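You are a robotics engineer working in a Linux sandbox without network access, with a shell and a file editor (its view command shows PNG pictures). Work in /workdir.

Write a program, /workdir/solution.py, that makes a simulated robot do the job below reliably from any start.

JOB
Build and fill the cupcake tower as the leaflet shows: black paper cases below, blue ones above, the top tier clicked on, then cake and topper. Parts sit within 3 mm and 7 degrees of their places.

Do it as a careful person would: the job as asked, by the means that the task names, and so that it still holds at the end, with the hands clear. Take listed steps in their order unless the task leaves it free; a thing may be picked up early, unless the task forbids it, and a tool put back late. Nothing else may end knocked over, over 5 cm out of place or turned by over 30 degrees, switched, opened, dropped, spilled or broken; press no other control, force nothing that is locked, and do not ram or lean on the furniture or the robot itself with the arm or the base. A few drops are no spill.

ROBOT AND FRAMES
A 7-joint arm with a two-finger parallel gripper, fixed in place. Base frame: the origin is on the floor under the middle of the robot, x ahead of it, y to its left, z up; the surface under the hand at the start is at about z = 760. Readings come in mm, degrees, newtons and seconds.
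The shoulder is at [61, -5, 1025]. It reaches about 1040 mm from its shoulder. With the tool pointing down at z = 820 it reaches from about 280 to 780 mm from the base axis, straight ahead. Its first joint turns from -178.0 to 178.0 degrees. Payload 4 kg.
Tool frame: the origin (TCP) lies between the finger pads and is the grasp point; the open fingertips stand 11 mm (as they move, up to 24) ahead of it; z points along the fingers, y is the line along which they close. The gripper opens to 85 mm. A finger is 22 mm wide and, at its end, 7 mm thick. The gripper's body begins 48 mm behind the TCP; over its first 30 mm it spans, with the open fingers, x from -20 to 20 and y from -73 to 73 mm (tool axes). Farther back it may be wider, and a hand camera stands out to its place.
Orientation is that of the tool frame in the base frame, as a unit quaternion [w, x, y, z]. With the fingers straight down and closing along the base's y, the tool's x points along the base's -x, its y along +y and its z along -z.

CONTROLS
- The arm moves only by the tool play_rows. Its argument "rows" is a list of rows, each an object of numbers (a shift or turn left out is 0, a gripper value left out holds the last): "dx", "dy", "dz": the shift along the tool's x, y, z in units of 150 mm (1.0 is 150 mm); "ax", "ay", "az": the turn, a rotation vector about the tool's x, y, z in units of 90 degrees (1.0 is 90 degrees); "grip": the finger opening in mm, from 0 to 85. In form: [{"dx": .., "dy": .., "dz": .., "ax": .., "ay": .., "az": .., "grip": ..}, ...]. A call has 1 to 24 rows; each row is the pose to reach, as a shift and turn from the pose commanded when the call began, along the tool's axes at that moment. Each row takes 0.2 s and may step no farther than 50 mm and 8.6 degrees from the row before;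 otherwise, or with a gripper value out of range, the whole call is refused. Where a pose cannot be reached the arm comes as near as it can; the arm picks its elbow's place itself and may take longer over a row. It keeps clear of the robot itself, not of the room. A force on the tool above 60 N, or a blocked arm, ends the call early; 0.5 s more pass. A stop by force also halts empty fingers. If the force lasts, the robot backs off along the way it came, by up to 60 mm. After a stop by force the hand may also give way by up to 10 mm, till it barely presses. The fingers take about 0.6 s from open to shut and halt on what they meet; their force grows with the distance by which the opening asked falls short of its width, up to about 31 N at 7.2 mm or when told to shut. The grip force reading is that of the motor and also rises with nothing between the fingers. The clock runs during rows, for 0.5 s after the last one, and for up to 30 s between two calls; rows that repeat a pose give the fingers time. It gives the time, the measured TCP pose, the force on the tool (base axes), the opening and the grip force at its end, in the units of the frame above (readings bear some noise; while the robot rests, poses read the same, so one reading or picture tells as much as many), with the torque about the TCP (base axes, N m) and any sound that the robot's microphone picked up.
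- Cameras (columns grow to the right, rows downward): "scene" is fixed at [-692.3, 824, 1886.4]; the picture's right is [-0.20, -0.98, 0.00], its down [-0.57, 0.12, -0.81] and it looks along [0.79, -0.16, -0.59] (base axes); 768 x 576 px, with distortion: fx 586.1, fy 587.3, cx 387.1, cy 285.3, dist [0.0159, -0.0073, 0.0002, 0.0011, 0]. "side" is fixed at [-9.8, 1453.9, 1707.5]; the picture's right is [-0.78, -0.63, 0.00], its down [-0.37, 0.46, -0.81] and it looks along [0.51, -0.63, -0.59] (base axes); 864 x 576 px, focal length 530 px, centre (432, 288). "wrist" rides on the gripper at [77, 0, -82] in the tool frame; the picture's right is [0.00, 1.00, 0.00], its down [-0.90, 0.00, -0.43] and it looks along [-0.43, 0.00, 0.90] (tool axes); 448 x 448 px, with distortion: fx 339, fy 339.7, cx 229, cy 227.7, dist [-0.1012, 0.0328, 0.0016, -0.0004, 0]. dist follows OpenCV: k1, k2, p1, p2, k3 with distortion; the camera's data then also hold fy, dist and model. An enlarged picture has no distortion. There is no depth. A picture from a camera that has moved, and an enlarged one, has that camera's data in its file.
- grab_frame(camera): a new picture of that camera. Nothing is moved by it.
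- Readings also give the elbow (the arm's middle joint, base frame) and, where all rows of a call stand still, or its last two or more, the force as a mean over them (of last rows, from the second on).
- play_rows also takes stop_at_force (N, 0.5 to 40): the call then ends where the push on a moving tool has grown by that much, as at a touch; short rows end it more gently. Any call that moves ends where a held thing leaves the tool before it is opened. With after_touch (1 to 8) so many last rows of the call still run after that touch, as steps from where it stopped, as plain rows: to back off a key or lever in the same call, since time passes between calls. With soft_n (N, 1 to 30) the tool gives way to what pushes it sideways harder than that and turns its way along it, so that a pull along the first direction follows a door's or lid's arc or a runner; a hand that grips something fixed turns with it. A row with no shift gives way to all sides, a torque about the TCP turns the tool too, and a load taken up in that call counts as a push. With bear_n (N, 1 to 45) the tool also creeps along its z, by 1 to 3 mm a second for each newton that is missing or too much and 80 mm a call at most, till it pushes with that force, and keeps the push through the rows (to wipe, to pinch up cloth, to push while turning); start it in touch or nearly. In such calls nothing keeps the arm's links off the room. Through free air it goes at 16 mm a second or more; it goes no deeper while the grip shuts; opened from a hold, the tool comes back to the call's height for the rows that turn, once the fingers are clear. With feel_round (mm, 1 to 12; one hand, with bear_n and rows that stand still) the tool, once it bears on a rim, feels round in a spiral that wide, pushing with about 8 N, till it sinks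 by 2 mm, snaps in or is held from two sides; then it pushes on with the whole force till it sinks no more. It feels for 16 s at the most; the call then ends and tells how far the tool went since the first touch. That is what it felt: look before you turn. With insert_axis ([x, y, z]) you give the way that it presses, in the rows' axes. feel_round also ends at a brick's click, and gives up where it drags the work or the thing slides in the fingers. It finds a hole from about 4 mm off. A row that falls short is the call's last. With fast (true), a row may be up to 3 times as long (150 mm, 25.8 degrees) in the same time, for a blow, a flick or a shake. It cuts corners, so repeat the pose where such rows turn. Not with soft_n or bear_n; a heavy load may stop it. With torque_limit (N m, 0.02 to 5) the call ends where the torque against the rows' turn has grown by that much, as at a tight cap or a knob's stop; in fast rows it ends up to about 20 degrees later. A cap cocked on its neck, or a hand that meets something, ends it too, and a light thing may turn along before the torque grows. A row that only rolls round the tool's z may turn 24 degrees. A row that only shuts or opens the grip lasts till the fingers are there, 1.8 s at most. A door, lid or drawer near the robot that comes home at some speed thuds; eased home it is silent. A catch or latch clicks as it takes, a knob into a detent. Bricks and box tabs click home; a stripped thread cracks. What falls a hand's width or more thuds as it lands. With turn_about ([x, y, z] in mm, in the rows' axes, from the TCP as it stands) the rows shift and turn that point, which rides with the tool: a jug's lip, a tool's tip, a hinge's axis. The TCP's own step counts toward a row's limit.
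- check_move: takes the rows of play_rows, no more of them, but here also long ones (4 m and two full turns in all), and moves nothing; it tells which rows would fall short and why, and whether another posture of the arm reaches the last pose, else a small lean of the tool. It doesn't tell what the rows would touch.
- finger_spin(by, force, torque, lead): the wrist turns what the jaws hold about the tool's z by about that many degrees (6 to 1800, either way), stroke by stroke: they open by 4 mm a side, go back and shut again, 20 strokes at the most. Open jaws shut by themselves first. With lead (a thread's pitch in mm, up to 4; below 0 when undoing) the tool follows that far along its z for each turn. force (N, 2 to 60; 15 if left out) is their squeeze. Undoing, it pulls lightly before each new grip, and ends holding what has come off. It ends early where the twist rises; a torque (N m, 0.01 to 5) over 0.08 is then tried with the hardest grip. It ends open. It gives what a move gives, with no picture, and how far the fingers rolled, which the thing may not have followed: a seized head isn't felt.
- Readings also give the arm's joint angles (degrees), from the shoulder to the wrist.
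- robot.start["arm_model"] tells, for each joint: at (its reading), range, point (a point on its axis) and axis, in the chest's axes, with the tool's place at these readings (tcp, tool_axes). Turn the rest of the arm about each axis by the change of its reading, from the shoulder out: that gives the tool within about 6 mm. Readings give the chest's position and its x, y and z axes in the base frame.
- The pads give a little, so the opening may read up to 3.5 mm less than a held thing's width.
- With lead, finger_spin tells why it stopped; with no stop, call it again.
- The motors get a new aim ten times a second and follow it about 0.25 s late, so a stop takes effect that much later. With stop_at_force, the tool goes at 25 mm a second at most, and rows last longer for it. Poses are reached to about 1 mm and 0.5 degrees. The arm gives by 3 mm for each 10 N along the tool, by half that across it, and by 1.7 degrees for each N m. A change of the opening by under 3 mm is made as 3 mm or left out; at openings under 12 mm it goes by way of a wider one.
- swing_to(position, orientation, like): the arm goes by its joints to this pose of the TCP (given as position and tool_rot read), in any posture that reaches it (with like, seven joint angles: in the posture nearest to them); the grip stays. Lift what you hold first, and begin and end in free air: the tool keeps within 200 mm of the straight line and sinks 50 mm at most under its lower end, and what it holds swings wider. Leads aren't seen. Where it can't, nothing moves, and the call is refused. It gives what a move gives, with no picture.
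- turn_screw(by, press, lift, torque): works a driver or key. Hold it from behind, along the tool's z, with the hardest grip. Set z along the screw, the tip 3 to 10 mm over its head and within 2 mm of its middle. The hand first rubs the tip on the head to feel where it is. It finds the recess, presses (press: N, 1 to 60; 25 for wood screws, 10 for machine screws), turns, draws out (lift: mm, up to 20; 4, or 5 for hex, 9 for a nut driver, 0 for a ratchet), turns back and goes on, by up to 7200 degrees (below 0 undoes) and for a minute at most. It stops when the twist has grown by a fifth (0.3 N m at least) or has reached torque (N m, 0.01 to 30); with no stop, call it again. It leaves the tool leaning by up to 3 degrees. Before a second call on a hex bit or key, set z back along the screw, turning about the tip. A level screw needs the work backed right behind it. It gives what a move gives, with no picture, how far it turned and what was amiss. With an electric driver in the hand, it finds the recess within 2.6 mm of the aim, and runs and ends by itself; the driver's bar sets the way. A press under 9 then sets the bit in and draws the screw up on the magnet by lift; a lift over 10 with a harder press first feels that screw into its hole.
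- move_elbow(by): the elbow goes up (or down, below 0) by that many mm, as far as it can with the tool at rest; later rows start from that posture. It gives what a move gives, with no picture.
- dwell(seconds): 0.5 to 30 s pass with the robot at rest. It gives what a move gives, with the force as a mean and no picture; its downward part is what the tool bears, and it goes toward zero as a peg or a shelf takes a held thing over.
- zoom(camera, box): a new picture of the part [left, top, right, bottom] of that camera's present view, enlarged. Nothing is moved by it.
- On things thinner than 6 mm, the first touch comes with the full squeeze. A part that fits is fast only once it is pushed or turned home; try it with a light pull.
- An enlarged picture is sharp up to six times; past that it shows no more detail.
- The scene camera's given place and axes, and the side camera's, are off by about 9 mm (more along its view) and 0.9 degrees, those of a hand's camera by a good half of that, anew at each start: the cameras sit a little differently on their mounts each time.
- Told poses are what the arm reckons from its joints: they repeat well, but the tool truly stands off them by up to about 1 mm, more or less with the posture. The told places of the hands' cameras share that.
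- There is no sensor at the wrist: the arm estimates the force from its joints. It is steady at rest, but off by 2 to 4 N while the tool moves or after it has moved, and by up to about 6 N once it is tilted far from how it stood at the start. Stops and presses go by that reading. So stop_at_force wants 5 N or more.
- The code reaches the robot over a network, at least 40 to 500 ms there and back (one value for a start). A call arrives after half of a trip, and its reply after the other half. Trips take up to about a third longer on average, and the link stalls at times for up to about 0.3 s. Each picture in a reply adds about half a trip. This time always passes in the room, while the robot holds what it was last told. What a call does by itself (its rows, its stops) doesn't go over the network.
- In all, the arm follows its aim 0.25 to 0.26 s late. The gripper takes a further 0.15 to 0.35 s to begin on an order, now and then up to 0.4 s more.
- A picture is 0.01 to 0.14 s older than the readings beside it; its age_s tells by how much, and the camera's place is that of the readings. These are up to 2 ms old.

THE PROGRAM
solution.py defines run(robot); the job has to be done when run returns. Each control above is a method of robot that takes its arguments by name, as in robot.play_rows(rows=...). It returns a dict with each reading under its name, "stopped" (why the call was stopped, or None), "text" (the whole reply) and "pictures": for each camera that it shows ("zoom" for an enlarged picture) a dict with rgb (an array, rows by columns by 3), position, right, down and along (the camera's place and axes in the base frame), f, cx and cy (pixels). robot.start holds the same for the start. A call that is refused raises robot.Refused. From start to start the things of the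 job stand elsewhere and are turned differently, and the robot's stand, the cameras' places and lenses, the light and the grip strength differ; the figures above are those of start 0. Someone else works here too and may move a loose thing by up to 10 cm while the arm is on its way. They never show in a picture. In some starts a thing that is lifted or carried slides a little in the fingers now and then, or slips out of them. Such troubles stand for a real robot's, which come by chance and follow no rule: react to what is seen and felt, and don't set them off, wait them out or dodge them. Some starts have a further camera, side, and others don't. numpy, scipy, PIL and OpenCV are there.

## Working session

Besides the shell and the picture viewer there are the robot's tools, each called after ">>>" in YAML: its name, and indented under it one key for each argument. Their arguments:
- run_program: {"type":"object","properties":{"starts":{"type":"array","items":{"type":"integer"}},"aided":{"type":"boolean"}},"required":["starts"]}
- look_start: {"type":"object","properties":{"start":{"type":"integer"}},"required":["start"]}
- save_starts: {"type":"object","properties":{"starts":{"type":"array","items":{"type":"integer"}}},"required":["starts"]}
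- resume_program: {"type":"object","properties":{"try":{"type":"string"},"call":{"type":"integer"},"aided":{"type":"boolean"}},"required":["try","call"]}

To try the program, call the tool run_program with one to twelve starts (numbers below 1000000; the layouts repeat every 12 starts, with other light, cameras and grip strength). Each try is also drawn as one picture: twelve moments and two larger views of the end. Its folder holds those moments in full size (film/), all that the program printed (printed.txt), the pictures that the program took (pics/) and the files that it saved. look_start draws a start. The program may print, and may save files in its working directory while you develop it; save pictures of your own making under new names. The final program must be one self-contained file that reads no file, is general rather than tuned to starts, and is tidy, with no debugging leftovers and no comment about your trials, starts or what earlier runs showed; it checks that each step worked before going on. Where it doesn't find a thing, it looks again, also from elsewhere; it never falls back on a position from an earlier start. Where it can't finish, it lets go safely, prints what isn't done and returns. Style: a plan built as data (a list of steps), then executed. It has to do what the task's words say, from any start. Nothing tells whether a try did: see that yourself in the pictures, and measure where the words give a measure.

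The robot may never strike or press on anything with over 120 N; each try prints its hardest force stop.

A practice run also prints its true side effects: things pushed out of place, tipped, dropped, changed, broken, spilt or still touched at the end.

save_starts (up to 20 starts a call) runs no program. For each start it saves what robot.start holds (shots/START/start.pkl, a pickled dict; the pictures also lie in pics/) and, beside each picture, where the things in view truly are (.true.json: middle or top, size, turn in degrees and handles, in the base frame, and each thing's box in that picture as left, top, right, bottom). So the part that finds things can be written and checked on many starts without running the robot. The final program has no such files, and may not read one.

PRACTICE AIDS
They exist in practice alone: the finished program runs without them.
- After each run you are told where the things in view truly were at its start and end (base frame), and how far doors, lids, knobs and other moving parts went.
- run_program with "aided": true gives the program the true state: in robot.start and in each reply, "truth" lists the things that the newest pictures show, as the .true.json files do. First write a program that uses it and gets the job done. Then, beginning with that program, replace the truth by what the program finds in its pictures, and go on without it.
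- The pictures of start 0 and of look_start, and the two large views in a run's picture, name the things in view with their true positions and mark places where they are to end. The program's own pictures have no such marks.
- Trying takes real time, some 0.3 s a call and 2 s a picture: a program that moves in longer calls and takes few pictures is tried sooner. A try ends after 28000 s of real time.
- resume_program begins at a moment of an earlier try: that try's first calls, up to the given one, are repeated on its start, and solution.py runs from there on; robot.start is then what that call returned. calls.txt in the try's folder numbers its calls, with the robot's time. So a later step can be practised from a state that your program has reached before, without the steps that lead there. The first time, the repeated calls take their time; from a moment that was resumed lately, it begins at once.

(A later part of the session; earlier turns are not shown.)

```bash
cd /workdir && cat src/g_arm.py
```

```text
# ---------------------------------------------------------------- the hand, and room for it

DOWN = pose(turn=Y * 180)
LENS = np.array([[0, -.903, -.43, 77], [1, 0, 0, 0], [0, -.43, .903, -82], [0, 0, 0, 1]])
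WIDE = 85.0


def tip_reach(opening):
    """How far the fingertips stand ahead of the TCP."""
    return np.sqrt(57.15 ** 2 - (opening / 2 - 5.6) ** 2) - 33.0


def finger_corners(opening):
    """Corner points of the two fingers in the tool frame."""
    tip = tip_reach(opening)
    return [np.array([(x * half, side * (opening / 2 + y), tip + z) for x in (-1, 1)
                      for half, y, z in ((12, -1, 1), (12, 8.5, 1), (13, 17, -38), (13, -1, -42))]) for side in (-1, 1)]


def hand_balls(opening):
    """Balls (x, y, z, radius) that fill the fingers, the gripper, its camera and the wrist."""
    tip, half = tip_reach(opening), opening / 2
    finger = [(x, half + 4, tip - back, 4.3) for x in (-7.5, 0, 7.5) for back in (3.5, 11)]
    finger += [(x, half + 6, tip - back, 6.5) for x in (-5.5, 5.5) for back in (20, 31)]
    finger += [(0, half + 12, tip - 48, 16), (0, half + 13, tip - 68, 19), (0, half + 8, -80, 20), (0, 18, -72, 22),
               (62, 28, -140, 26)]
    body = [(0, 0, -108, 42), (86, 0, -98, 23), (60, 0, -118, 18), (-44, 0, -108, 29)]
    body += [(0, 0, -z, 48) for z in (150, 195, 240, 280, 315)]
    return np.array(body + [(x, side * y, z, r) for x, y, z, r in finger for side in (-1, 1)])


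BOARD = 9.0                                         # thickness of the boards
LEAFLET_WIDTH, LEAFLET_HEIGHT, LEAFLET_LEAN = 420.0, 297.0, 28.0
BACKDROP = [(300, -40, 100), (0, 120, 260), (0, 300, 700)]      # decorations: from this far aside and back, this high
CRUISE = 90.0                                       # no loose part stands this high
MARGIN = 14.0                                       # the room that the hand leaves on its way
GRID = 5.0
STRIP = np.stack(np.meshgrid(np.arange(-680, 680, GRID), np.arange(-380, 0, GRID), 0, indexing="ij"), -1)[:, :, 0]


@dataclass
class Room:
    """What is known to stand about. The table's frame lies at the leaflet's foot: x to the right, y away."""
    level: float = 760.0
    table: np.ndarray = None
    cloth: np.ndarray = None        # over the strip before the leaflet: how far bare cloth reaches all round; below 0 off it
    things: list = field(default_factory=list)

    def clearance(self, poses, balls, ignore=()):
        """The least distance between the balls and anything else, for each pose of the tool."""
        poses = np.asarray(poses)
        p = np.einsum("nij,bj->nbi", poses[:, :3, :3], balls[:, :3]) + poses[:, None, :3, 3]
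        gap = p[..., 2] - self.level
        if self.table is not None:
            x, y, z = np.moveaxis(apply(inv(self.table), p), -1, 0)
            lean = np.radians(LEAFLET_LEAN)
            gap = np.minimum(gap, outside(z * np.sin(lean) - y * np.cos(lean), np.abs(x) - LEAFLET_WIDTH / 2,
                                          z - LEAFLET_HEIGHT * np.cos(lean)))
            for aside, back, height in BACKDROP:
                gap = np.minimum(gap, outside(aside - np.abs(x), back - y, z - height))
            if self.cloth is not None:
                cells = (np.stack([x, y]) - STRIP[0, 0, :2, None, None]) / GRID
                gap = np.minimum(gap, outside(map_coordinates(self.cloth, cells, order=1), z - BOARD))
        for thing in self.things:
            if thing not in ignore:
                gap = np.minimum(gap, thing.distance(p))
        return (gap - balls[:, 3]).min(axis=1)


def lean_and_yaw(T):
    """Splits a tool orientation into a yaw of the upright tool, and a lean about a level axis."""
    upright = aligned(T, -Z)
    return turn_of(T @ inv(upright)), bearing(-upright[:3, 0])


def tool(at, yaw, lean=(0, 0, 0)):
    """The tool pointing down with its camera looking toward the yaw, then leant."""
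    return placed(pose(turn=lean) @ spin(yaw) @ DOWN, at)


def between(A, B, whole_turns=0, step=20.0):
    """Poses from A (left out) to B; turning and shifting go together."""
    (lean_a, yaw_a), (lean_b, yaw_b) = lean_and_yaw(A), lean_and_yaw(B)
    turn, shift = wrap(yaw_b - yaw_a) + 360 * whole_turns, B[:3, 3] - A[:3, 3]
    count = int(np.ceil(max(norm(shift) / step, (1.2 * abs(turn) + norm(lean_b - lean_a)) / 7.5, 1e-6)))
    return [tool(A[:3, 3] + shift * s, yaw_a + turn * s, lean_a + (lean_b - lean_a) * s)
            for s in np.arange(1, count + 1) / count]


class Trouble(Exception):
    """A step has gone wrong; the scene has to be looked at again."""


class Slip(Trouble):
    """The held part has lost touch with the fingers, if only for a moment."""


class Arm:
    """Moves the tool, and knows what it can reach."""

    def __init__(self, robot, room):
        self.robot, self.room, self.load = robot, room, None
        model = robot.start["arm_model"]
        joints = np.array(model["point"])
        self.shoulder = np.array(robot.start["chest position"]) + [*joints[0, :2], joints[1, 2]]
        self.upper, self.fore = norm(joints[3] - joints[1]), norm(joints[5] - joints[3])
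        self.hand = norm(np.array(model["tcp"]) - joints[5])
        self.read(robot.start)

    def read(self, reply, command=None):
        """Takes in a reply. Each move lands a little beside the commanded pose, so that one is tracked as well."""
        w, x, y, z = reply["tool_rot"]
        self.reply, self.opening = reply, min(reply["opening"], WIDE)
        self.pose = self.command = pose(reply["position"], Rotation.from_quat([x, y, z, w]).as_rotvec(degrees=True))
        if command is not None:
            miss = inv(command) @ self.pose
            if norm(miss[:3, 3]) < 1.7 and norm(turn_of(miss)) < .8:
                self.command = command @ pose(.3 * miss[:3, 3], .3 * turn_of(miss))

    def posture(self, poses):
        """With the elbow up: the wrist's distance from the shoulder, and the last three joints' angles."""
        poses = np.asarray(poses)
        wrist = poses[:, :3, 3] - self.hand * poses[:, :3, 2] - self.shoulder
        span = norm(wrist)
        corner = np.arccos(np.clip((self.fore ** 2 + span ** 2 - self.upper ** 2) / (2 * self.fore * span), -1, 1))
        slope = np.arccos(wrist[:, 2] / span) + corner
        forearm = Rotation.from_euler("ZY", np.c_[np.arctan2(wrist[:, 1], wrist[:, 0]), slope])
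        R = forearm.inv().as_matrix() @ poses[:, :3, :3]
        return (span, -np.degrees(np.arctan2(R[:, 1, 2], R[:, 0, 2])), np.degrees(np.arccos(np.clip(R[:, 2, 2], -1, 1))),
                -np.degrees(np.arctan2(-R[:, 2, 1], R[:, 2, 0])))

    def ease(self, poses, angles=None):
        """How far each pose is from the arm's limits (mm or degrees); below 0 it is out of reach."""
        span, twist, bend, roll = angles or self.posture(poses)
        return np.min([self.upper + self.fore - 3 - span, (span - 275) / 3, 150 - np.abs(twist), bend - 18, 114 - bend,
                       162 - np.abs(roll)], axis=0)

    def can_follow(self, poses):
        span, twist, bend, roll = self.posture([self.pose, *poses])
        roll = np.unwrap(roll, period=360)
        roll -= 360 * np.round((roll[0] - self.reply["joint angles"][6]) / 360)
        ease = self.ease(None, (span, np.unwrap(twist, period=360), bend, roll))
        return ease.min() >= min(ease[0] - 3, -1.5)

    def carried(self):
        """The held part, if any, where it is now."""
        return [Thing(self.load.kind, self.pose @ self.load.pose)] if self.load else []

    def balls(self, opening=None):
        balls = hand_balls(self.opening if opening is None else opening)
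        return balls if self.load is None else np.vstack([balls, np.pad(self.load.hull(), ((0, 0), (0, 1)))])

    def within_reach(self, T, most_bend=110.0):
        """T, drawn in toward the shoulder as far as the arm's length and the wrist's bend demand."""
        inward = unit((self.shoulder - apply(T, -Z * self.hand)) * [1, 1, 0])
        poses = [placed(T, T[:3, 3] + inward * distance) for distance in range(0, 500, 5)]
        span, _, bend, _ = self.posture(poses)
        return poses[np.argmax((span < self.upper + self.fore - 10) & (bend < most_bend))]

    def route(self, goal, room_at_ends=MARGIN):
        """The lowest clear way to the goal that passes over all loose things, as legs of poses; None if there is none."""
        start, balls = self.command, self.balls()
        near_start, near_goal = np.minimum(self.room.clearance([start, goal], balls) - 1, room_at_ends)
        safe = [T[2, 3] + max(self.room.level + CRUISE - np.min(apply(T, balls[:, :3])[:, 2] - balls[:, 3]), 0)
                for T in (start, goal)]
        direct = norm(start[:2, 3] - goal[:2, 3]) < 30 or safe == [start[2, 3], goal[2, 3]]
        ways = [([start, goal], [max(min(near_start, near_goal), 1)])] * int(direct)
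        for height in max(safe) + np.arange(0, 330, 25):
            over = [self.within_reach(raised(T, height - T[2, 3])) for T in (start, goal)]
            for upright in ([], [self.within_reach(aligned(T, -Z)) for T in over]):
                ways.append(([start, over[0], *upright, over[1], goal],
                             [near_start, *[MARGIN] * (1 + len(upright)), near_goal]))
        for (stops, margins), turns in itertools.product(ways, (0, 1, -1)):
            legs = [[A, *between(A, B, turns * (i == len(margins) // 2), 20 if self.load else 32)]
                    for i, (A, B) in enumerate(zip(stops, stops[1:]))]
            if self.can_follow(sum(legs, [])) and all(self.room.clearance(leg, balls).min() >= margin
                                                      for leg, margin in zip(legs, margins)):
                return [leg[1:] for leg in legs if len(leg) > 2 or np.abs(leg[0] - leg[1]).max() > .01]
        return self.route(goal, 3) if room_at_ends > 3 else None

    def play(self, poses, grip=None, **options):
        """Plays the poses; gives why that was stopped, or None."""
        for part in (poses[i:i + 22] for i in range(0, len(poses), 22)):
            steps = inv(self.command) @ np.array(part)
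            rows = [dict(zip(("dx", "dy", "dz", "ax", "ay", "az"), np.r_[step[:3, 3] / 150, turn_of(step) / 90].tolist()),
                         **({} if grip is None else {"grip": float(grip)})) for step in steps]
            reply = self.robot.play_rows(rows=rows, **options)
            free = not reply["stopped"] and "bear_n" not in options
            self.read(reply, part[-1] if free else None)
            if reply["stopped"] or free and norm(self.pose[:3, 3] - part[-1][:3, 3]) > 12:
                return reply["stopped"] or "it fell short"
        return None

    def slide(self, goal, step=12.0, **options):
        """A straight move."""
        return self.play(between(self.command, goal, step=step), **options)

    def feel(self, goal, force):
        """A straight move that ends at a touch. The force reading wavers, so it takes two stops in one place."""
        for _ in range(4):
            start = self.pose
            if not self.slide(goal, stop_at_force=force) or norm(self.pose[:3, 3] - goal[:3, 3]) < 2.5:
                return True
            if norm(self.pose[:3, 3] - start[:3, 3]) < 1.5:
                break
        return False

    def unmirror(self):
        """Swings the arm into its plain posture if its shoulder or wrist stands the other way round."""
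        joints, toward = self.reply["joint angles"], bearing(self.pose[:3, 3] - self.shoulder)
        if (abs(wrap(joints[0] - toward)) > 95 or joints[5] < 0) and self.room.clearance([self.pose], self.balls())[0] > 80:
            roll = np.copysign(90, joints[6])
            goal = self.within_reach(tool(self.pose[:3, 3], toward - roll))
            x, y, z, w = Rotation.from_matrix(goal[:3, :3]).as_quat().tolist()
            self.read(self.robot.swing_to(position=goal[:3, 3].tolist(), orientation=[w, x, y, z],
                                          like=[float(toward), 20, 0, 80, 0, 80, float(roll)]))

    def travel(self, goal):
        self.unmirror()
        legs = self.route(goal)
        if legs is None:
            raise Trouble("there is no clear way for the arm")
        for leg in legs:
            if abs(self.reply["joint angles"][2]) > 35 and len(leg) > 5:
                self.read(self.robot.move_elbow(by=200))
            stopped = self.play(leg)
            if stopped:
                raise (Slip if "left the tool" in stopped else Trouble)("the arm was stopped on its way: " + stopped)

    def grip(self, opening):
        if self.load or abs(opening - self.opening) > 2:
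            self.play([self.command] * 4, min(opening, WIDE))
```

```bash
cd /workdir && cat src/h_eyes.py
```

```text
# ---------------------------------------------------------------- looking

class Eyes:
    """Takes pictures, and keeps the room's things where the pictures show them."""

    def __init__(self, robot, arm, room):
        self.robot, self.arm, self.room = robot, arm, room
        self.mount, self.white = np.eye(4), None
        self.wrist = robot.start["pictures"]["wrist"]
        self.outlooks = itertools.cycle([(50, 33), (105, 20), (25, 36), (75, 38), (125, 25)])

    def picture(self, camera, box):
        return self.robot.zoom(camera=camera, box=[int(edge) for edge in box])["pictures"]["zoom"]

    def view(self, thing=None, margin=12.0):
        """What the hand's camera sees, enlarged round the thing."""
        size = np.array(self.wrist["rgb"].shape[1::-1])
        box, blur = (0, 0, *size), 4.0
        if thing is not None:
            p = apply(inv(self.arm.pose @ LENS @ self.mount), thing.middle)
            half = int(np.clip(self.wrist["f"] * (thing.kind.size + margin) / p[2], 40, size.min() / 2))
            centre = np.clip([self.wrist["cx"], self.wrist["cy"]] + self.wrist["f"] * p[:2] / p[2], half, size - half)
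            box, blur = (*(centre - half), *(centre + half)), 2.3 * size[0] / (thing.kind.size + margin)
        fingers = [apply(self.arm.pose, corners) for corners in finger_corners(self.arm.opening)]
        return View(self.picture("wrist", box), self.mount, fingers, self.white, blur)

    def aim(self, target, turn, slant, distance):
        """Brings the camera to look at the target, so far off the vertical, and turned from looking away from the robot."""
        yaw = bearing(target - self.arm.shoulder) + turn
        upright = tool((0, 0, 0), yaw, heading(yaw - 90) * (slant - angle_between(LENS[:3, 2], Z)))
        camera = upright @ LENS
        for farther in (0, 60, -60, 120, -120):
            goal = self.arm.within_reach(placed(upright, target - (distance + farther) * camera[:3, 2] - camera[:3, 3]), 180)
            if self.room.clearance([goal], self.arm.balls(WIDE))[0] > 20 and self.arm.route(goal) is not None:
                self.arm.travel(goal)
                self.arm.grip(WIDE)
                return True
        return False

    def views_from(self, stations, thing=None):
        return [self.view(thing) for station in stations if self.aim(*station)]

    def places_to_try(self):
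        """Where the fixed cameras show something like the bottom tier; then all round."""
        level = Z * self.room.level
        places = around(level + self.arm.shoulder * [1, 1, 0], 900, 10)
        places = places[(norm(places - level) > 250) & (places[:, 0] > -200)]
        for camera, picture in self.robot.start["pictures"].items():
            if camera != "wrist":
                views = [View(self.picture(camera, (0, 0, *picture["rgb"].shape[1::-1])))]
                yield from (T[:3, 3] for T in guesses(views, BOTTOM, places, 2))
        yield from (level + 600 * heading(angle) for angle in (45, 15, -15, -45, 75, -75))

    def find_table(self):
        """Finds the bottom tier and the leaflet; the tier also tells how the camera sits on the hand."""
        for place in self.places_to_try():
            for _ in range(2):
                first = self.views_from([(place + Z * 28, -70, 25, 420)])
                for T in guesses(first, BOTTOM, around(place, 220, 8), 1):
                    self.white, place = first[0].white, T[:3, 3]
                    if refine(first, BOTTOM, T, [], (15, 15, 15, 1, 1, 8), (14, 8, 4, 2))[1] > .4:
                        tier = self.calibrate(T)
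                        if tier is not None:
                            return tier
        raise Trouble("the bottom tier is not to be seen")

    def calibrate(self, T):
        target = T[:3, 3] + Z * 28
        stations = [(-90, 40, 340), (-90, 25, 210), (-140, 5, 330), (180, 0, 330),
                    (160, 25, 210), (140, 15, 330), (90, 35, 340), (60, 25, 210)]
        views = self.views_from([(target, *station) for station in stations])
        T, met, mount = fit(views, BOTTOM, T, T, [15, 15, 10, 0, 0, 8], (18, 10, 5, 2.5, 1.2), mount=self.mount)
        table, clear = leaflet_foot(views, T[:3, 3])
        if len(views) < 4 or met < .6 or clear < .4:
            return None
        self.mount, self.room.level, self.room.table = mount, T[2, 3], table
        T = T @ spin(60 * peg_scores(views, T @ pose(Z * 36), (0, 60, 120)).argmax())
        return Thing(BOTTOM, T @ spin(180 * (T[:3, 1] @ table[:3, 1] < 0)), seated=True)

    def grounds(self, views, seated):
        """Where loose parts may be, on the table and on the tiers, with the views in which the tower doesn't mislead."""
        places = np.vstack([apply(self.room.table, STRIP.reshape(-1, 3) + Z * z) for z in (0, BOARD)])
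        grounds = [([view.without(seated) for view in views], places)]
        for tier in (thing for thing in seated if thing.kind in (BOTTOM, MIDDLE)):
            radius, _, top = tier.kind.solids[0]
            higher = [thing for thing in seated if thing.pose[2, 3] > tier.pose[2, 3]]
            places = around(apply(tier.pose, Z * (top - 2)), radius, GRID)
            grounds.append(([view.without(higher, tier) for view in views], places))
        return grounds

    def survey(self, kinds):
        """Looks over the table for loose parts of these kinds, from more sides while some are missing or doubtful."""
        room, views = self.room, []
        loose, seated = ([thing for thing in room.things if thing.seated == state] for state in (False, True))
        targets = [apply(room.table, [x, -170, 20]) for x in (-440, -160, 160, 440)]
        for turn, slant in itertools.islice(self.outlooks, 2):
            views += self.views_from([(target, turn, slant, 400) for target in targets] +
                                     [(target, -turn, slant, 400) for target in targets[::-1]])
            loose, doubtful = find(self.grounds(views, seated), Counter(kinds), seated, loose)
            P('survey', len(kinds), len(loose), len(doubtful))
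            if len(loose) == len(kinds):
                break
        room.things = seated + loose + doubtful
        self.map_cloth([view.without(room.things) for view in views])

    def map_cloth(self, views):
        points = apply(self.room.table, STRIP + Z * BOARD / 2)
        unseen = ~np.any([view.shows(view.project(points)) for view in views], axis=0)
        nearest = tuple(distance_transform_edt(unseen, return_distances=False, return_indices=True))
        bare = np.pad(share(views, points, CLOTH)[nearest] > .5, 1)
        inside = np.where(bare, distance_transform_edt(bare) - .5, .5 - distance_transform_edt(~bare))
        self.room.cloth = GRID * inside[1:-1, 1:-1]

    def measure(self, thing, views, slack, reaches=(6, 3, 1.5, 1)):
        """Fits a thing anew; tells whether it was there (None if it is hidden). Of a seated one only the edges count."""
        others = [other for other in self.room.things + self.arm.carried() if other is not thing]
        T, met = refine(views, thing.kind, thing.pose, others, slack, reaches)
        seen = met > .45 if thing.seated else met > .55 and rate(views, thing.kind, T, np.zeros((1, 3)), False, 41)[0] > .45
        DEBUG('measure', thing.kind.name, T, thing.pose, met, rate(views, thing.kind, T, np.zeros((1, 3)), False, 41)[0])
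        if seen:
            thing.pose = T
        return None if np.isnan(met) else bool(seen)

    def inspect(self, thing, views=()):
        """Measures a thing from two sides, taking the views that are lacking; tells whether it was there."""
        others = [other for other in self.room.things if other is not thing]

        def worth(turn):
            toward = heading(bearing(thing.middle - self.arm.shoulder) + turn)
            sight = thing.middle + np.arange(30, 200, 10)[:, None] * unit(Z - toward)
            across = [abs(np.cross(toward, heading(bearing(thing.middle - view.eye)))[2]) for view in views]
            return min([20] + [other.distance(sight).min() for other in others]) + 12 * sum(across)

        views, turns = list(views), [-45, 45, -70, 70, -95, 95, -125, 125]
        while turns and len(views) < 2:
            turn = max(turns, key=worth)
            turns.remove(turn)
            views += self.views_from([(thing.middle, turn, 45 if abs(turn) < 100 else 30, 240 + thing.kind.size)], thing)
        near, far = ((3, 3, 3, 4, 4, 4), (5, 2.5, 1.2, 1)), ((6, 6, 8, 8, 8, 10), (13, 8, 4, 2, 1))
        if thing.kind.twins_of(thing.pose):
            ways = [refine(views, thing.kind, T, others, *near)[0] for T in [thing.pose, *thing.kind.twins_of(thing.pose)]]
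            P('twins', [round(float(sharpness(views, thing.kind, T)), 4) for T in ways])
            thing.pose = max(ways, key=lambda T: sharpness(views, thing.kind, T))
        return self.measure(thing, views, *near) or self.measure(thing, views, *far)

    def slide_of(self, views, held):
        """How far the held part has slid down, going by its colours; and how well they then fit."""
        slides = np.arange(-4, 16, .5)
        scores = rate(views, held.kind, held.pose, -slides[:, None] * Z, False, 121)
        P('slide', slides[scores.argmax()], scores.max().round(2))
        return slides[scores.argmax()], scores.max()

    def measure_slide(self):
        """Follows the held part if it has slid down in the fingers; tells whether it is there."""
        held = self.arm.carried()[0]
        slide, score = self.slide_of([self.view(held, 18)], held)
        if score > .5 and abs(slide) > 1:
            self.arm.load.pose = inv(self.arm.pose) @ raised(held.pose, -slide)
        return score > .5

    def measure_load(self, hold):
        """Sees how the held part, maybe squashed, slid or swung, sits in the fingers; gives the view if it is there."""
        arm = self.arm
        held = arm.carried()[0]
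        views = [self.view(held, 18)]
        pads = placed(arm.pose, apply(held.pose, Z * hold.height))
        squash = min((arm.opening + 1) / hold.width, 1) if held.kind.soft else 1
        squashing = arm.pose @ np.diag([1, squash, 1, 1]) @ inv(arm.pose)
        others = [other for other in self.room.things if norm(other.middle - held.middle) < 220]
        rolling = np.array([0, 0, 0, 8, 0, 8]) * (len(hold.rolls) > 1)
        near = (rolling + [.8, .4, 2.5, .7, 2.5, 1.5], (4, 2, 1, 1))
        far = (rolling + [4, .5, 8, 5 if held.kind.soft else 1, 10, 4], (13, 8, 4, 2, 1))

        def attempt(start, slack, reaches):
            T, met, _ = fit(views, held.kind, squashing @ start, pads, slack, reaches, others)
            DEBUG('load', held.kind.name, inv(arm.pose) @ mended(inv(squashing) @ T), arm.load.pose, met, 0)
            return met, mended(inv(squashing) @ T)

        def mishaps():
            """Where else it may be, and how good a fit makes it needless to try there."""
            yield raised(held.pose, -self.slide_of(views, held)[0]), near, .8
            yield held.pose, far, .8
            for swing in (20, -20, 40, -40, 60, -60):
                yield nudged(held.pose, pads, [0, 0, 0, 0, swing, 0]), far, .6

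        met, T = attempt(held.pose, *near)
        for start, scope, enough in mishaps() if met < .8 else ():
            if met < enough:
                moved = attempt(start, *scope)
                met, T = moved if moved[0] > max(met + .12, .55) else (met, T)
        if met < .45:
            return None
        if held.kind.soft and tilt_of(T) > 45:      # how it is rolled counts only once it is upright
            T = aligned(placed(held.pose, T[:3, 3]), T[:3, 2])
        arm.load.pose = inv(arm.pose) @ T
        return views
```

```bash
cd /workdir && sed -n 1,300p src/i_build.py
```

```text
# ---------------------------------------------------------------- the plan

@dataclass
class Joint:
    depth: float        # how far the part sinks in
    turns: int          # in how many turns about its axis the part is right; 0: in any
    lean: float         # how far the hand may lean from the part's axis
    keyed: bool = False
    click: bool = False
    wobble: float = 0.0     # how far the part can lean in it


WELL = Joint(WELL_DEPTH, 1, 35)
SQUARE = Joint(PEG_HEIGHT, 4, 20, keyed=True)
SNAP = Joint(9, 0, 20, click=True)
DOWEL = Joint(20, 0, 35)
HOLE = Joint(19, 2, 90, wobble=2)
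TABLE = Joint(0, 0, 120)


@dataclass(eq=False)
class Step:
    """Puts a part of a kind on the part of an earlier step, at a seat in that part's frame."""
    kind: Kind
    on: "Step" = None
    seat: np.ndarray = None
    joint: Joint = None
    clicked: bool = False   # whether its joint has been heard to click
    thing: Thing = None     # the part, once it is seen to sit right


def make_plan():
    """The leaflet's steps, in its order. The bottom tier stays where it stands."""
    bottom = Step(BOTTOM)
    red = Step(RED_PILLAR, bottom, Z * 36, SQUARE)
    lower = [Step(CHOCOLATE, bottom, well + Z * (28 - WELL_DEPTH), WELL) for well in BOTTOM_WELLS]
    middle = Step(MIDDLE, red, Z * 62, SQUARE)
    blue = Step(BLUE_PILLAR, middle, Z * 24, SQUARE)
    upper = [Step(VANILLA, middle, well + Z * (10 - WELL_DEPTH), WELL) for well in MIDDLE_WELLS]
    top = Step(TOP, blue, Z * 62, SNAP)
    cake = Step(CAKE, top, Z * 20, DOWEL)
    topper = Step(TOPPER, cake, Z * 25, HOLE)
    return [bottom, red, *lower, middle, blue, *upper, top, cake, topper]


# ---------------------------------------------------------------- handling

HOVER, LEAST_HOVER = 75.0, 45.0     # how far the hand keeps back before it takes a part, and after it lets go
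PITCHES = (0, 10, 18, 26, 35, 45, 55, 65, 78, 90, 100, 110, 120)
BEST_MERIT = 22.0


def backed(T, distance):
    """The tool drawn back along its fingers."""
    return T @ pose(-Z * distance)


def grasps(thing, hold, most_lean):
    """The ways to take a thing by a hold: (how awkward, the tool's pose in the thing's frame)."""
    up = thing.pose[2, :3]
    pitches = sorted({sign * pitch for pitch in PITCHES if pitch <= most_lean for sign in (1, -1)})
    sides = hold.sides or bearing(up) * (tilt_of(thing.pose) > 4) + np.arange(0, 360, 15)
    for side, pitch, roll, shift in itertools.product(sides, pitches, hold.rolls, hold.shifts):
        for dip in {hold.dip, min(hold.dip, 6) if pitch else hold.dip}:
            tips = pose(Z * hold.height, Y * roll) @ spin(side) @ pose(turn=Y * pitch) @ DOWN @ pose([shift, 0, dip])
            if up @ tips[:3, 2] < -.5:
                hides_stick = thing.kind is TOPPER and pitch > 0
                cost = .35 * abs(pitch) + .1 * abs(roll) + abs(shift) + 3 * (dip < hold.dip) + 6 * hides_stick
                yield cost, backed(tips, tip_reach(hold.width))


class Hand:
    """Takes parts, and puts them down."""

    def __init__(self, arm, eyes, room):
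        self.arm, self.eyes, self.room = arm, eyes, room
        self.hold, self.origin, self.vacated = None, None, []

    def merit(self, poses, opening, ignore=(), hover=HOVER):
        """How well the open hand can come to each pose and go again; minus infinity where it can't."""
        poses, merit = np.asarray(poses), np.full(len(poses), -np.inf)
        ease = np.array([self.arm.ease(backed(poses, distance)) for distance in (0, hover, HOVER)])
        able = ease[:2].min(axis=0) > 0
        if able.any():
            balls = hand_balls(opening)
            gap = np.min([self.room.clearance(backed(poses[able], back), balls, ignore) for back in (0, 22, 45)], axis=0)
            score = .6 * np.minimum(gap / 9, 1) + .4 * np.minimum(ease.min(axis=0)[able] / 22, 1)
            merit[able] = np.where(gap > .8, BEST_MERIT * score, -np.inf)
        return merit

    def turning(self, poses):
        """What it costs to turn the hand to each pose."""
        return .01 * np.abs(wrap(np.array([lean_and_yaw(T)[1] for T in poses]) - lean_and_yaw(self.arm.pose)[1]))

    def choose_grasp(self, thing, seats, joint):
        """The best way to take the thing that also lets it be put on one of the seats: (merit, hold, grasp)."""
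        holds = [replace(hold, gape=hold.width + spare) for spare in (20, 9) for hold in thing.kind.holds]
        best = (-np.inf, None, None)
        for hold, handicap in zip(holds, itertools.count(0, 25)):
            ways = list(grasps(thing, hold, joint.lean)) if seats and best[0] < 2 * BEST_MERIT - handicap else []
            if not ways:
                continue
            poses = thing.pose @ np.array([grasp for _, grasp in ways])
            merits = self.merit(poses, hold.gape, [thing] * (thing.kind is TOPPER)) - self.turning(poses)
            merits -= [cost + handicap for cost, _ in ways]
            for i in np.argsort(-merits):
                if merits[i] + BEST_MERIT <= best[0] + 1:
                    break
                total = merits[i] + self.merit(np.array(seats) @ ways[i][1], hold.width + 12, [thing], LEAST_HOVER + 8).max()
                if total > best[0]:
                    best = (total, hold, ways[i][1])
        return best

    def stands_flat(self, thing):
        """Whether the thing stands upright on the cloth or a board; if so, its pose is set to that."""
        height = thing.pose[2, 3] - self.room.level
        support = 0 if height < BOARD / 2 else BOARD
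        flat = tilt_of(thing.pose) < 6 and abs(height - support) < 3.5 and thing.kind is not TOPPER
        if flat:
            thing.pose = raised(aligned(thing.pose, Z), support - height)
        return flat

    def approach(self, thing, seats, joint):
        """Brings the open hand over the thing and measures it from there; gives the pose in which to take it."""
        arm, eyes, name = self.arm, self.eyes, thing.kind.name
        checked = not self.stands_flat(thing) and eyes.inspect(thing)
        for _ in range(4):
            _, self.hold, grasp = self.choose_grasp(thing, seats, joint)
            if grasp is None:
                raise Trouble(f"the {name} can't be reached")
            hover = backed(thing.pose @ grasp, HOVER)
            arm.grip(min(arm.opening, self.hold.gape))
            arm.travel(hover)
            arm.grip(self.hold.gape)
            TAG[0] = 'hover'
            views = [eyes.view(thing)]
            slack = (4, 4, .7, 1, 1, 5) if self.stands_flat(thing) else (2, 2, 1, 1.5, 1.5, 2)
            if eyes.measure(thing, views, slack) or checked:
                goal = thing.pose @ grasp
                in_line = norm(backed(goal, HOVER)[:3, 3] - hover[:3, 3]) < 9
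                if in_line and self.merit([goal], arm.opening, [thing])[0] > -np.inf:
                    return goal
            else:
                checked = eyes.inspect(thing, views)
                if not checked:
                    break
        raise Trouble(f"the {name} is no longer where it was")

    def take(self, thing, seats, joint):
        """Closes the fingers on the thing, in a way that suits one of the seats."""
        arm = self.arm
        goal = self.approach(thing, seats, joint)
        arm.slide(backed(goal, 55))
        if not arm.feel(goal, 7):
            arm.slide(backed(goal, HOVER))
            raise Trouble(f"the fingers met something on their way to the {thing.kind.name}")
        self.close(thing.kind)
        held = inv(arm.pose) @ thing.pose
        arm.load, self.origin = Thing(thing.kind, pose(-Y * apply(held, Z * self.hold.height)[1]) @ held), thing.pose
        self.room.things.remove(thing)

    def pick(self, thing, seats, joint):
        """Takes the thing and lifts it."""
        arm = self.arm
        self.take(thing, seats, joint)
        if self.stands_flat(thing):
            self.vacated.append(thing.pose[:3, 3])
        in_stand = thing.kind is TOPPER and tilt_of(thing.pose) < 12
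        lifted = pose(28 * (thing.pose[:3, 2] if in_stand else Z)) @ arm.command
        for _ in range(3):
            stopped = not self.holds() or arm.slide(lifted, step=7)
            if stopped or not self.holds() or arm.reply["grip_force"] < .3:
                self.look_at_load()
            if not stopped:
                return
        raise Trouble(f"the {thing.kind.name} didn't come up with the fingers")

    def close(self, kind):
        """Shuts the fingers. On a soft part they can lose their hold before they settle, so the hand stays till they have."""
        for _ in range(6):
            if not self.arm.play([self.arm.command] * (20 if kind.soft else 4), self.hold.squeeze):
                break

    def holds(self):
        """Whether the fingers' readings allow for the part being there; a soft one is held too lightly to be felt."""
        felt = self.arm.reply["grip_force"] > 1 or self.arm.load.kind.soft
        return felt and abs(self.arm.opening - self.hold.width) < 7.5

    def sees_load(self):
        """Measures how the held part sits in the fingers; gives the view, if it is there."""
        TAG[0] = 'load'
        return self.holds() and self.eyes.measure_load(self.hold)

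    def look_at_load(self):
        arm, kind = self.arm, self.arm.load.kind
        views = self.sees_load()
        if not views:
            raise Trouble(f"the {kind.name} has slipped")
        if kind is RED_PILLAR:
            yaws = np.arange(0, 90, 1.5)
            scores = peg_scores(views, arm.pose @ arm.load.pose @ pose(Z * 62.2), yaws)
            P('peg yaw', wrap(yaws[gaussian_filter1d(scores, 2, mode="wrap").argmax()], 90))
            arm.load.pose = arm.load.pose @ spin(wrap(yaws[gaussian_filter1d(scores, 2, mode="wrap").argmax()], 90))

    def lift_clear(self):
        """Draws the held part straight up out of whatever it sits in."""
        arm = self.arm
        higher = [raised(arm.command, height) for height in range(0, 40, 6)]
        clear = self.room.clearance(higher, np.pad(arm.load.hull(), ((0, 0), (0, 1)))) > 4
        if not clear[0]:
            arm.play(higher[1:1 + clear.argmax() if clear.any() else None])

    def carry(self, seats, joint):
        """Carries the held part over the best of the seats; gives that seat's number."""
        arm = self.arm
        for _ in range(3):
            self.lift_clear()
            goals = np.array(seats) @ inv(arm.load.pose)
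            merit = self.merit(goals, self.hold.width + 12, hover=LEAST_HOVER) - self.turning(goals)
            merit -= .01 * norm(goals[:, :3, 3] - arm.pose[:3, 3])
            try:
                for i in np.argsort(-merit)[:8]:
                    if merit[i] > -np.inf and arm.route(raised(goals[i], joint.depth + 25)) is not None:
                        arm.travel(raised(goals[i], joint.depth + 25))
                        return i
                break
            except Slip:
                self.look_at_load()
        raise Trouble(f"the {arm.load.kind.name} can't be brought to its place")

    def hover(self, seats, joint):
        """Carries the held part over a seat, and again if it turns out to sit askew; gives that seat's number."""
        for _ in range(3):
            number, before = self.carry(seats, joint), self.arm.load.pose
            self.look_at_load()
            if norm(turn_of(inv(before) @ self.arm.load.pose)) < 6:
                break
        return number

    def short_of(self, seat):
        """How far the held part is above the seat."""
        return (self.arm.pose @ self.arm.load.pose)[2, 3] - seat[2, 3]

    def lower(self, seat, joint):
        goal = seat @ inv(self.arm.load.pose)
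        if self.short_of(seat) > joint.depth + 5:
            self.arm.feel(raised(goal, joint.depth + 4), 8)
        self.arm.feel(raised(goal, -1), 6)
        P('short', self.short_of(seat))

    def press(self, poses, force):
        self.arm.play(poses, bear_n=force, insert_axis=(self.arm.command[:3, :3].T @ -Z).tolist())

    def turned_on(self, seat, angle):
        """The tool's pose, at its present height, with the held part turned so far from the seat."""
        goal = seat @ spin(angle) @ inv(self.arm.load.pose)
        return raised(goal, self.arm.command[2, 3] - goal[2, 3])

    def work_in(self, seat, joint):
        """Turns the held part on a square peg until that is in, and rocks it if it then binds; gives the turn."""
        way = max((1, -1), key=lambda way: self.arm.ease([self.turned_on(seat, way * a) for a in (35, 70, 105)]).min())
        for angle in way * np.arange(0, 105, 8):
            if angle:
                self.press([self.turned_on(seat, angle - way * back) for back in (6, 4, 2, 0, 0)], 5)
                P('twist', angle, self.short_of(seat))
                if self.short_of(seat) < joint.depth - 2:
                    self.lower(seat @ spin(angle), joint)
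            if 3 < self.short_of(seat) < joint.depth - 2.5:
                self.press([self.turned_on(seat, angle - way * back) for back in (1, 3, 1, 0, -1) * 2], 12)
                P('rock', angle, self.short_of(seat))
            if self.short_of(seat) < joint.depth / 2:
                break
        return angle

    def click_home(self):
        """Presses the held part down; tells whether it was heard to click."""
        for force in (30, 42):
            self.press([self.arm.command] * 10, force)
            if "snap" in self.arm.reply["text"] or "click" in self.arm.reply["text"]:
                return True
        return False

    def release(self, seat):
        """Lets go of the held part and draws back; gives it as a thing in the room."""
        arm = self.arm
        thing = Thing(arm.load.kind, seat)
        arm.grip(max(self.hold.width, arm.opening) + 12)
        arm.load = None
        self.room.things.append(thing)
        arm.slide(backed(arm.command, HOVER if arm.ease([backed(arm.command, HOVER)]) > -1.5 else LEAST_HOVER))
        return thing

    def lean_back(self, thing, joint):
        """Tips a part that leans across its hole over to the wall at which its foot stands; gives it anew."""
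        self.take(thing, [aligned(thing.pose, Z)], joint)
        righted = aligned(thing.pose, Z - np.radians(joint.wobble) * heading(bearing(thing.pose[:3, 2])))
        self.arm.slide(righted @ inv(thing.pose) @ self.arm.command, step=2)
        return self.release(righted)

    def parking(self, thing, boards=True):
```

```bash
cd /workdir && sed -n 300,580p src/i_build.py
```

```text
    def parking(self, thing, boards=True):
        """Places near by where the thing could be left for a moment: on the bare cloth, or where parts stood on a board."""
        room, size = self.room, thing.kind.size
        inland = apply(room.table, STRIP[room.cloth < -size] + Z * BOARD)
        spots = np.vstack([apply(room.table, STRIP[room.cloth > size + 6])] +
                          [inland[norm(inland - place) < 25] for place in self.vacated if boards])
        free = np.min([other.distance(spots + Z * 15) for other in room.things if other is not thing], axis=0)
        worth = np.minimum(free - size, 45) - .1 * np.abs(norm(spots - self.arm.shoulder) - 580)
        worth -= .05 * norm(spots - thing.middle)
        spots, chosen = spots[free > size + 10][np.argsort(-worth[free > size + 10])], []
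        while len(spots) and len(chosen) < 4:
            chosen.append(pose(spots[0]))
            spots = spots[norm(spots - spots[0]) > 70]
        return chosen

    def make_ready(self, thing, seats, joint):
        """Sets down a thing that can't go straight to its seat: upright, or else lying a handier way round."""
        spots = self.parking(thing)
        upright = [spot @ spin(yaw) for spot in spots for yaw in range(0, 360, 15) if thing.kind is not TOPPER]
        rests = upright
        if self.choose_grasp(thing, upright, TABLE)[2] is None:
            self.room.things.remove(thing)
            lying = [Thing(thing.kind, spot @ way @ spin(bearing(way[2]) - bearing(thing.pose[2])))
                     for spot in spots[:2] for rest in thing.kind.rests if 45 < rest[0] < 100
                     for way in stances(thing.kind, rest)[::2]]
            merits = [self.choose_grasp(other, upright[:24] or seats, TABLE if upright else joint)[0] for other in lying]
            rests = [other.pose for other, merit in zip(lying, merits) if merit > max(merits) - 8]
            self.room.things.append(thing)
        self.pick(thing, rests, TABLE)
        rest = rests[self.hover(rests, TABLE)]
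        self.lower(rest, TABLE)
        self.release(rest)

    def let_go(self):
        """Empties the hand: a part that is still held is put back where it was taken from."""
        arm = self.arm
        if arm.load is None:
            return
        if self.sees_load() or self.holds() and not arm.load.kind.soft:
            try:
                self.carry([self.origin], TABLE)
                self.lower(self.origin, TABLE)
            except Trouble:
                arm.feel(raised(arm.command, -self.short_of(pose(Z * self.room.level))), 6)
        self.room.things.remove(self.release(self.origin))


# ---------------------------------------------------------------- building

ATTEMPTS = 8
CLOSE_FIT, FAIR_FIT = (2.9, 5.0), (3.8, 6.5)        # mm and degrees, as seen; a part is first put again if it is just fair


class Builder:
    """Carries out the steps of a plan."""

    def __init__(self, robot, plan):
        self.robot, self.plan, self.room = robot, plan, Room()
        self.arm = Arm(robot, self.room)
        self.eyes = Eyes(robot, self.arm, self.room)
        self.hand = Hand(self.arm, self.eyes, self.room)
        self.sought = False     # whether the tower has been sought anew in the present step

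    def survey(self):
        TAG[0] = 'survey'
        self.eyes.survey([step.kind for step in self.plan if step.thing is None])

    def take_stock(self):
        """Finds the bottom tier, and then the other parts."""
        self.room.things = []
        TAG[0] = 'cal'
        self.plan[0].thing = self.eyes.find_table()
        self.room.things = [self.plan[0].thing]
        self.survey()

    def seats(self, step):
        """The poses in which the step's part is right. The bottom tier sets the turn of all parts."""
        seat = placed(self.plan[0].thing.pose, apply(aligned(step.on.thing.pose, Z), step.seat))
        count = step.joint.turns or 24
        return [aligned(seat, Z) @ spin(360 * k / count) for k in range(count)]

    def aims(self, step):
        """The seats. A part that can wobble is set against the near side of its hole, where it stays more upright."""
        seats = self.seats(step)
        pivot = pose(apply(seats[0], -Z * step.joint.depth))
        lean = pose(turn=step.joint.wobble * unit(np.cross(Z, self.arm.shoulder - pivot[:3, 3])))
        return [pivot @ lean @ inv(pivot) @ seat for seat in seats]

    def gauge(self):
        """The highest part of the tower that shows well where the tower stands."""
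        return [step.thing for step in self.plan if step.thing and step.kind in (BOTTOM, MIDDLE, TOP, CAKE)][-1]

    def measure_tower(self, views, slack=2.0):
        gauge = self.gauge()
        before = gauge.pose[:3, 3]
        reaches = [reach for reach in (16, 8, 4, 2, 1, 1) if reach <= 2 * slack]
        seen = self.eyes.measure(gauge, views, (slack, slack, .5, .3, .3, slack), reaches)
        for thing in self.room.things:
            if thing.seated and thing is not gauge:
                thing.pose = pose(gauge.pose[:3, 3] - before) @ thing.pose
        return seen

    def seek_tower(self):
        """Looks from farther off for a tower that has been shifted or turned."""
        bottom, tower = self.plan[0].thing, [thing for thing in self.room.things if thing.seated]
        views = self.eyes.views_from([(bottom.middle, turn, 35, 460) for turn in (70, -70)])

        def attempt(start):
            parts = [Thing(thing.kind, start @ inv(bottom.pose) @ thing.pose) for thing in tower if thing is not bottom]
            T, met = refine(views, BOTTOM, start, parts, (8, 8, .5, .3, .3, 8), (13, 8, 4, 2, 1))
            P('seek', sh(T), met)
            return np.nan_to_num(met), T

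        places = [T[:3, 3] for T in [bottom.pose, *guesses(views, BOTTOM, around(bottom.pose[:3, 3], 130, 6), 1)]]
        starts = [placed(bottom.pose, place) @ spin(yaw) for place in places for yaw in (0, 20, -20)]
        met, T = max(map(attempt, starts), key=lambda found: found[0])
        if met > .45:
            move = T @ inv(bottom.pose)
            for thing in tower:
                thing.pose = move @ thing.pose

    def candidates(self, step):
        """The loose parts for a step. One at its seat comes first; then one by the tower, which others would hem in."""
        seat, tower = self.seats(step)[0][:3, 3], self.plan[0].thing.middle
        things = [thing for thing in self.room.things if thing.kind is step.kind and not thing.seated]
        return ([thing for thing in things if norm(thing.pose[:3, 3] - seat) < 30] or
                [thing for thing in things if norm((thing.middle - tower)[:2]) < 150] or things)

    def fetch(self, step):
        """Takes up a part for the step, setting it down on the way if the hand needs another grip."""
        seats = self.aims(step)
        for _ in range(4):
            things = self.candidates(step)
            if not things:
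                raise Trouble(f"no {step.kind.name} is to be seen")
            merits = [self.hand.choose_grasp(thing, seats, step.joint)[0] for thing in things]
            P('merits', np.round(merits, 1))
            if max(merits) > -np.inf:
                return self.hand.pick(things[np.argmax(merits)], seats, step.joint)
            self.hand.make_ready(min(things, key=lambda thing: tilt_of(thing.pose)), seats, step.joint)
        raise Trouble(f"the {step.kind.name} can't be taken so that it would go on")

    def even_out(self, seat, angle):
        """Turns the tier under the held pillar till it is square with the bottom one; a twist drags it along."""
        turn = 0.0
        for _ in range(5):
            TAG[0] = 'even'
            seen = self.measure_tower([self.eyes.view()], 4)
            askew = wrap(bearing(self.gauge().pose[:3, 0]) - bearing(self.plan[0].thing.pose[:3, 0]), 90)
            P('dragged', askew)
            if not seen or abs(askew) < 1.2:
                break
            turn = -askew - .7 * np.sign(askew)
            self.arm.play([self.hand.turned_on(seat, angle + turn * part) for part in (.3, .6, 1, 1)])
            angle += turn
        if turn:
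            self.arm.slide(self.hand.turned_on(seat, angle - 2 * np.sign(turn)))

    def sight(self, step, number):
        """Measures the tower from where the hand hovers; gives the step's seat of that number."""
        TAG[0] = 'base'
        if self.measure_tower([self.eyes.view()]) is False and not self.sought:
            self.sought = True
            raise Trouble("the tower isn't where it was")
        return self.aims(step)[number]

    def insert(self, step):
        """Puts the held part into its joint; gives the seat."""
        hand, joint = self.hand, step.joint
        for _ in range(4):
            seat = self.sight(step, hand.hover(self.aims(step), joint))
            hand.lower(seat, joint)
            angle = hand.work_in(seat, joint) if joint.keyed else 0
            if joint.keyed and step.on.kind is MIDDLE and hand.short_of(seat) < 4:
                self.even_out(seat, angle)
            if joint.click and not step.clicked and hand.short_of(seat) < joint.depth - 1.5:
                step.clicked = hand.click_home()
            if hand.hold.squeeze and joint.depth > WELL_DEPTH:
                hand.look_at_load()
            if step.clicked or not joint.click and hand.short_of(seat) < 4:
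                return seat
        raise Trouble(f"the {step.kind.name} doesn't go in")

    def thread(self, step):
        """Puts the topper's stick into its hole. The white stick doesn't show over the cake, so it is measured on the way."""
        hand, joint = self.hand, step.joint
        over_cloth = [spot @ spin(yaw) @ placed(hand.origin, Z * 16)
                      for spot in hand.parking(Thing(step.kind, hand.origin), boards=False) for yaw in range(0, 360, 15)]
        follow = hand.sees_load if hand.hold.rolls[1:] else self.eyes.measure_slide
        for _ in range(4):
            hand.carry(over_cloth or [hand.origin], TABLE)
            hand.look_at_load()
            seat = self.sight(step, hand.carry(self.aims(step), joint))
            if follow():
                hand.lower(raised(seat, joint.depth - 5), TABLE)
                if hand.short_of(seat) < joint.depth - 3 and follow():
                    hand.lower(seat, TABLE)
                    return seat
        raise Trouble(f"the {step.kind.name} doesn't go in")

    def put(self, step):
        """Puts a part in the step's place; gives it, as it is then seen to sit."""
        if step.kind is TOPPER and any(thing.kind is TOPPER and tilt_of(thing.pose) > 45 for thing in self.room.things):
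            step = replace(step, joint=replace(step.joint, turns=0))        # a second grip will turn it right
        self.fetch(step)
        thing = self.confirm(self.hand.release((self.thread if step.kind is TOPPER else self.insert)(step)))
        for _ in range(2):
            if step.joint.wobble and step.joint.turns and tilt_of(thing.pose) > step.joint.wobble + 1.7:
                P('lean back', tilt_of(thing.pose))
                thing = self.confirm(self.hand.lean_back(thing, step.joint))
        return thing

    def confirm(self, thing):
        """Measures a part that has just been let go."""
        TAG[0] = 'after'
        if not self.eyes.inspect(thing, [self.eyes.view(thing)]):
            self.room.things.remove(thing)
            raise Trouble(f"the {thing.kind.name} didn't stay in its place")
        return thing

    def recover(self, step):
        """Empties the hand and looks at everything again; gives the step's part if that is on the tower."""
        self.hand.let_go()
        TAG[0] = 'recover'
        views = self.eyes.views_from([(self.gauge().middle, turn, 35, 380) for turn in (60, -60)])
        if not self.measure_tower(views, 8):
            if self.plan[1].thing is None:
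                return self.take_stock()
            self.seek_tower()
        thing = Thing(step.kind, self.seats(step)[0])
        self.room.things = [other for other in self.room.things if other.seated or other.distance(thing.pose[:3, 3]) > 10]
        if self.eyes.inspect(thing):
            self.room.things.append(thing)
            return thing
        return self.survey()

    def judge(self, step, thing, most_shift, most_turn):
        """Counts the step as done if the thing sits well enough."""
        seat = min(self.seats(step), key=lambda seat: norm(turn_of(inv(seat) @ thing.pose)))
        turn = norm(turn_of(inv(seat) @ thing.pose)) if thing.kind.shows_turn else tilt_of(thing.pose)
        shift = apply(thing.pose, Z * 20) - apply(seat, Z * 20)
        P('judge', shift.round(1), 'turn %.1f' % turn)
        fits = max(norm(shift[:2]), shift[2], -shift[2] / 2) < most_shift and turn < most_turn
        if fits and step.clicked == step.joint.click:
            thing.pose = placed(aligned(thing.pose, Z), seat[:3, 3])
            thing.seated, step.thing = True, thing
        else:
            print(f"The {thing.kind.name} doesn't sit right yet.")

    def carry_out(self, step):
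        """Works on a step until its part is seen to sit right; gives why that failed, or None."""
        trouble, self.sought = None, False
        for attempt in range(ATTEMPTS):
            try:
                if step.on is None:
                    return self.take_stock()
                thing = self.recover(step) if trouble else None
                self.judge(step, thing or self.put(step), *(CLOSE_FIT if attempt < 2 else FAIR_FIT))
                trouble = None
                if step.thing:
                    return None
            except (Trouble, self.robot.Refused) as error:
                P('TROUBLE', error)
                trouble = str(error)
                print(f"Looking again, as {trouble}.")
        return trouble or f"the {step.kind.name} doesn't sit right"


def run(robot):
    plan = make_plan()
    builder = Builder(robot, plan)
    for number, step in enumerate(plan):
        failure = builder.carry_out(step)
        if failure:
            print(f"Stopped, as {failure}. Not done: " + ", ".join(later.kind.name for later in plan[number:]))
            with suppress(Trouble, robot.Refused):
                builder.hand.let_go()
            return
    print("The tower is built, and each part was seen to sit right.")
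```

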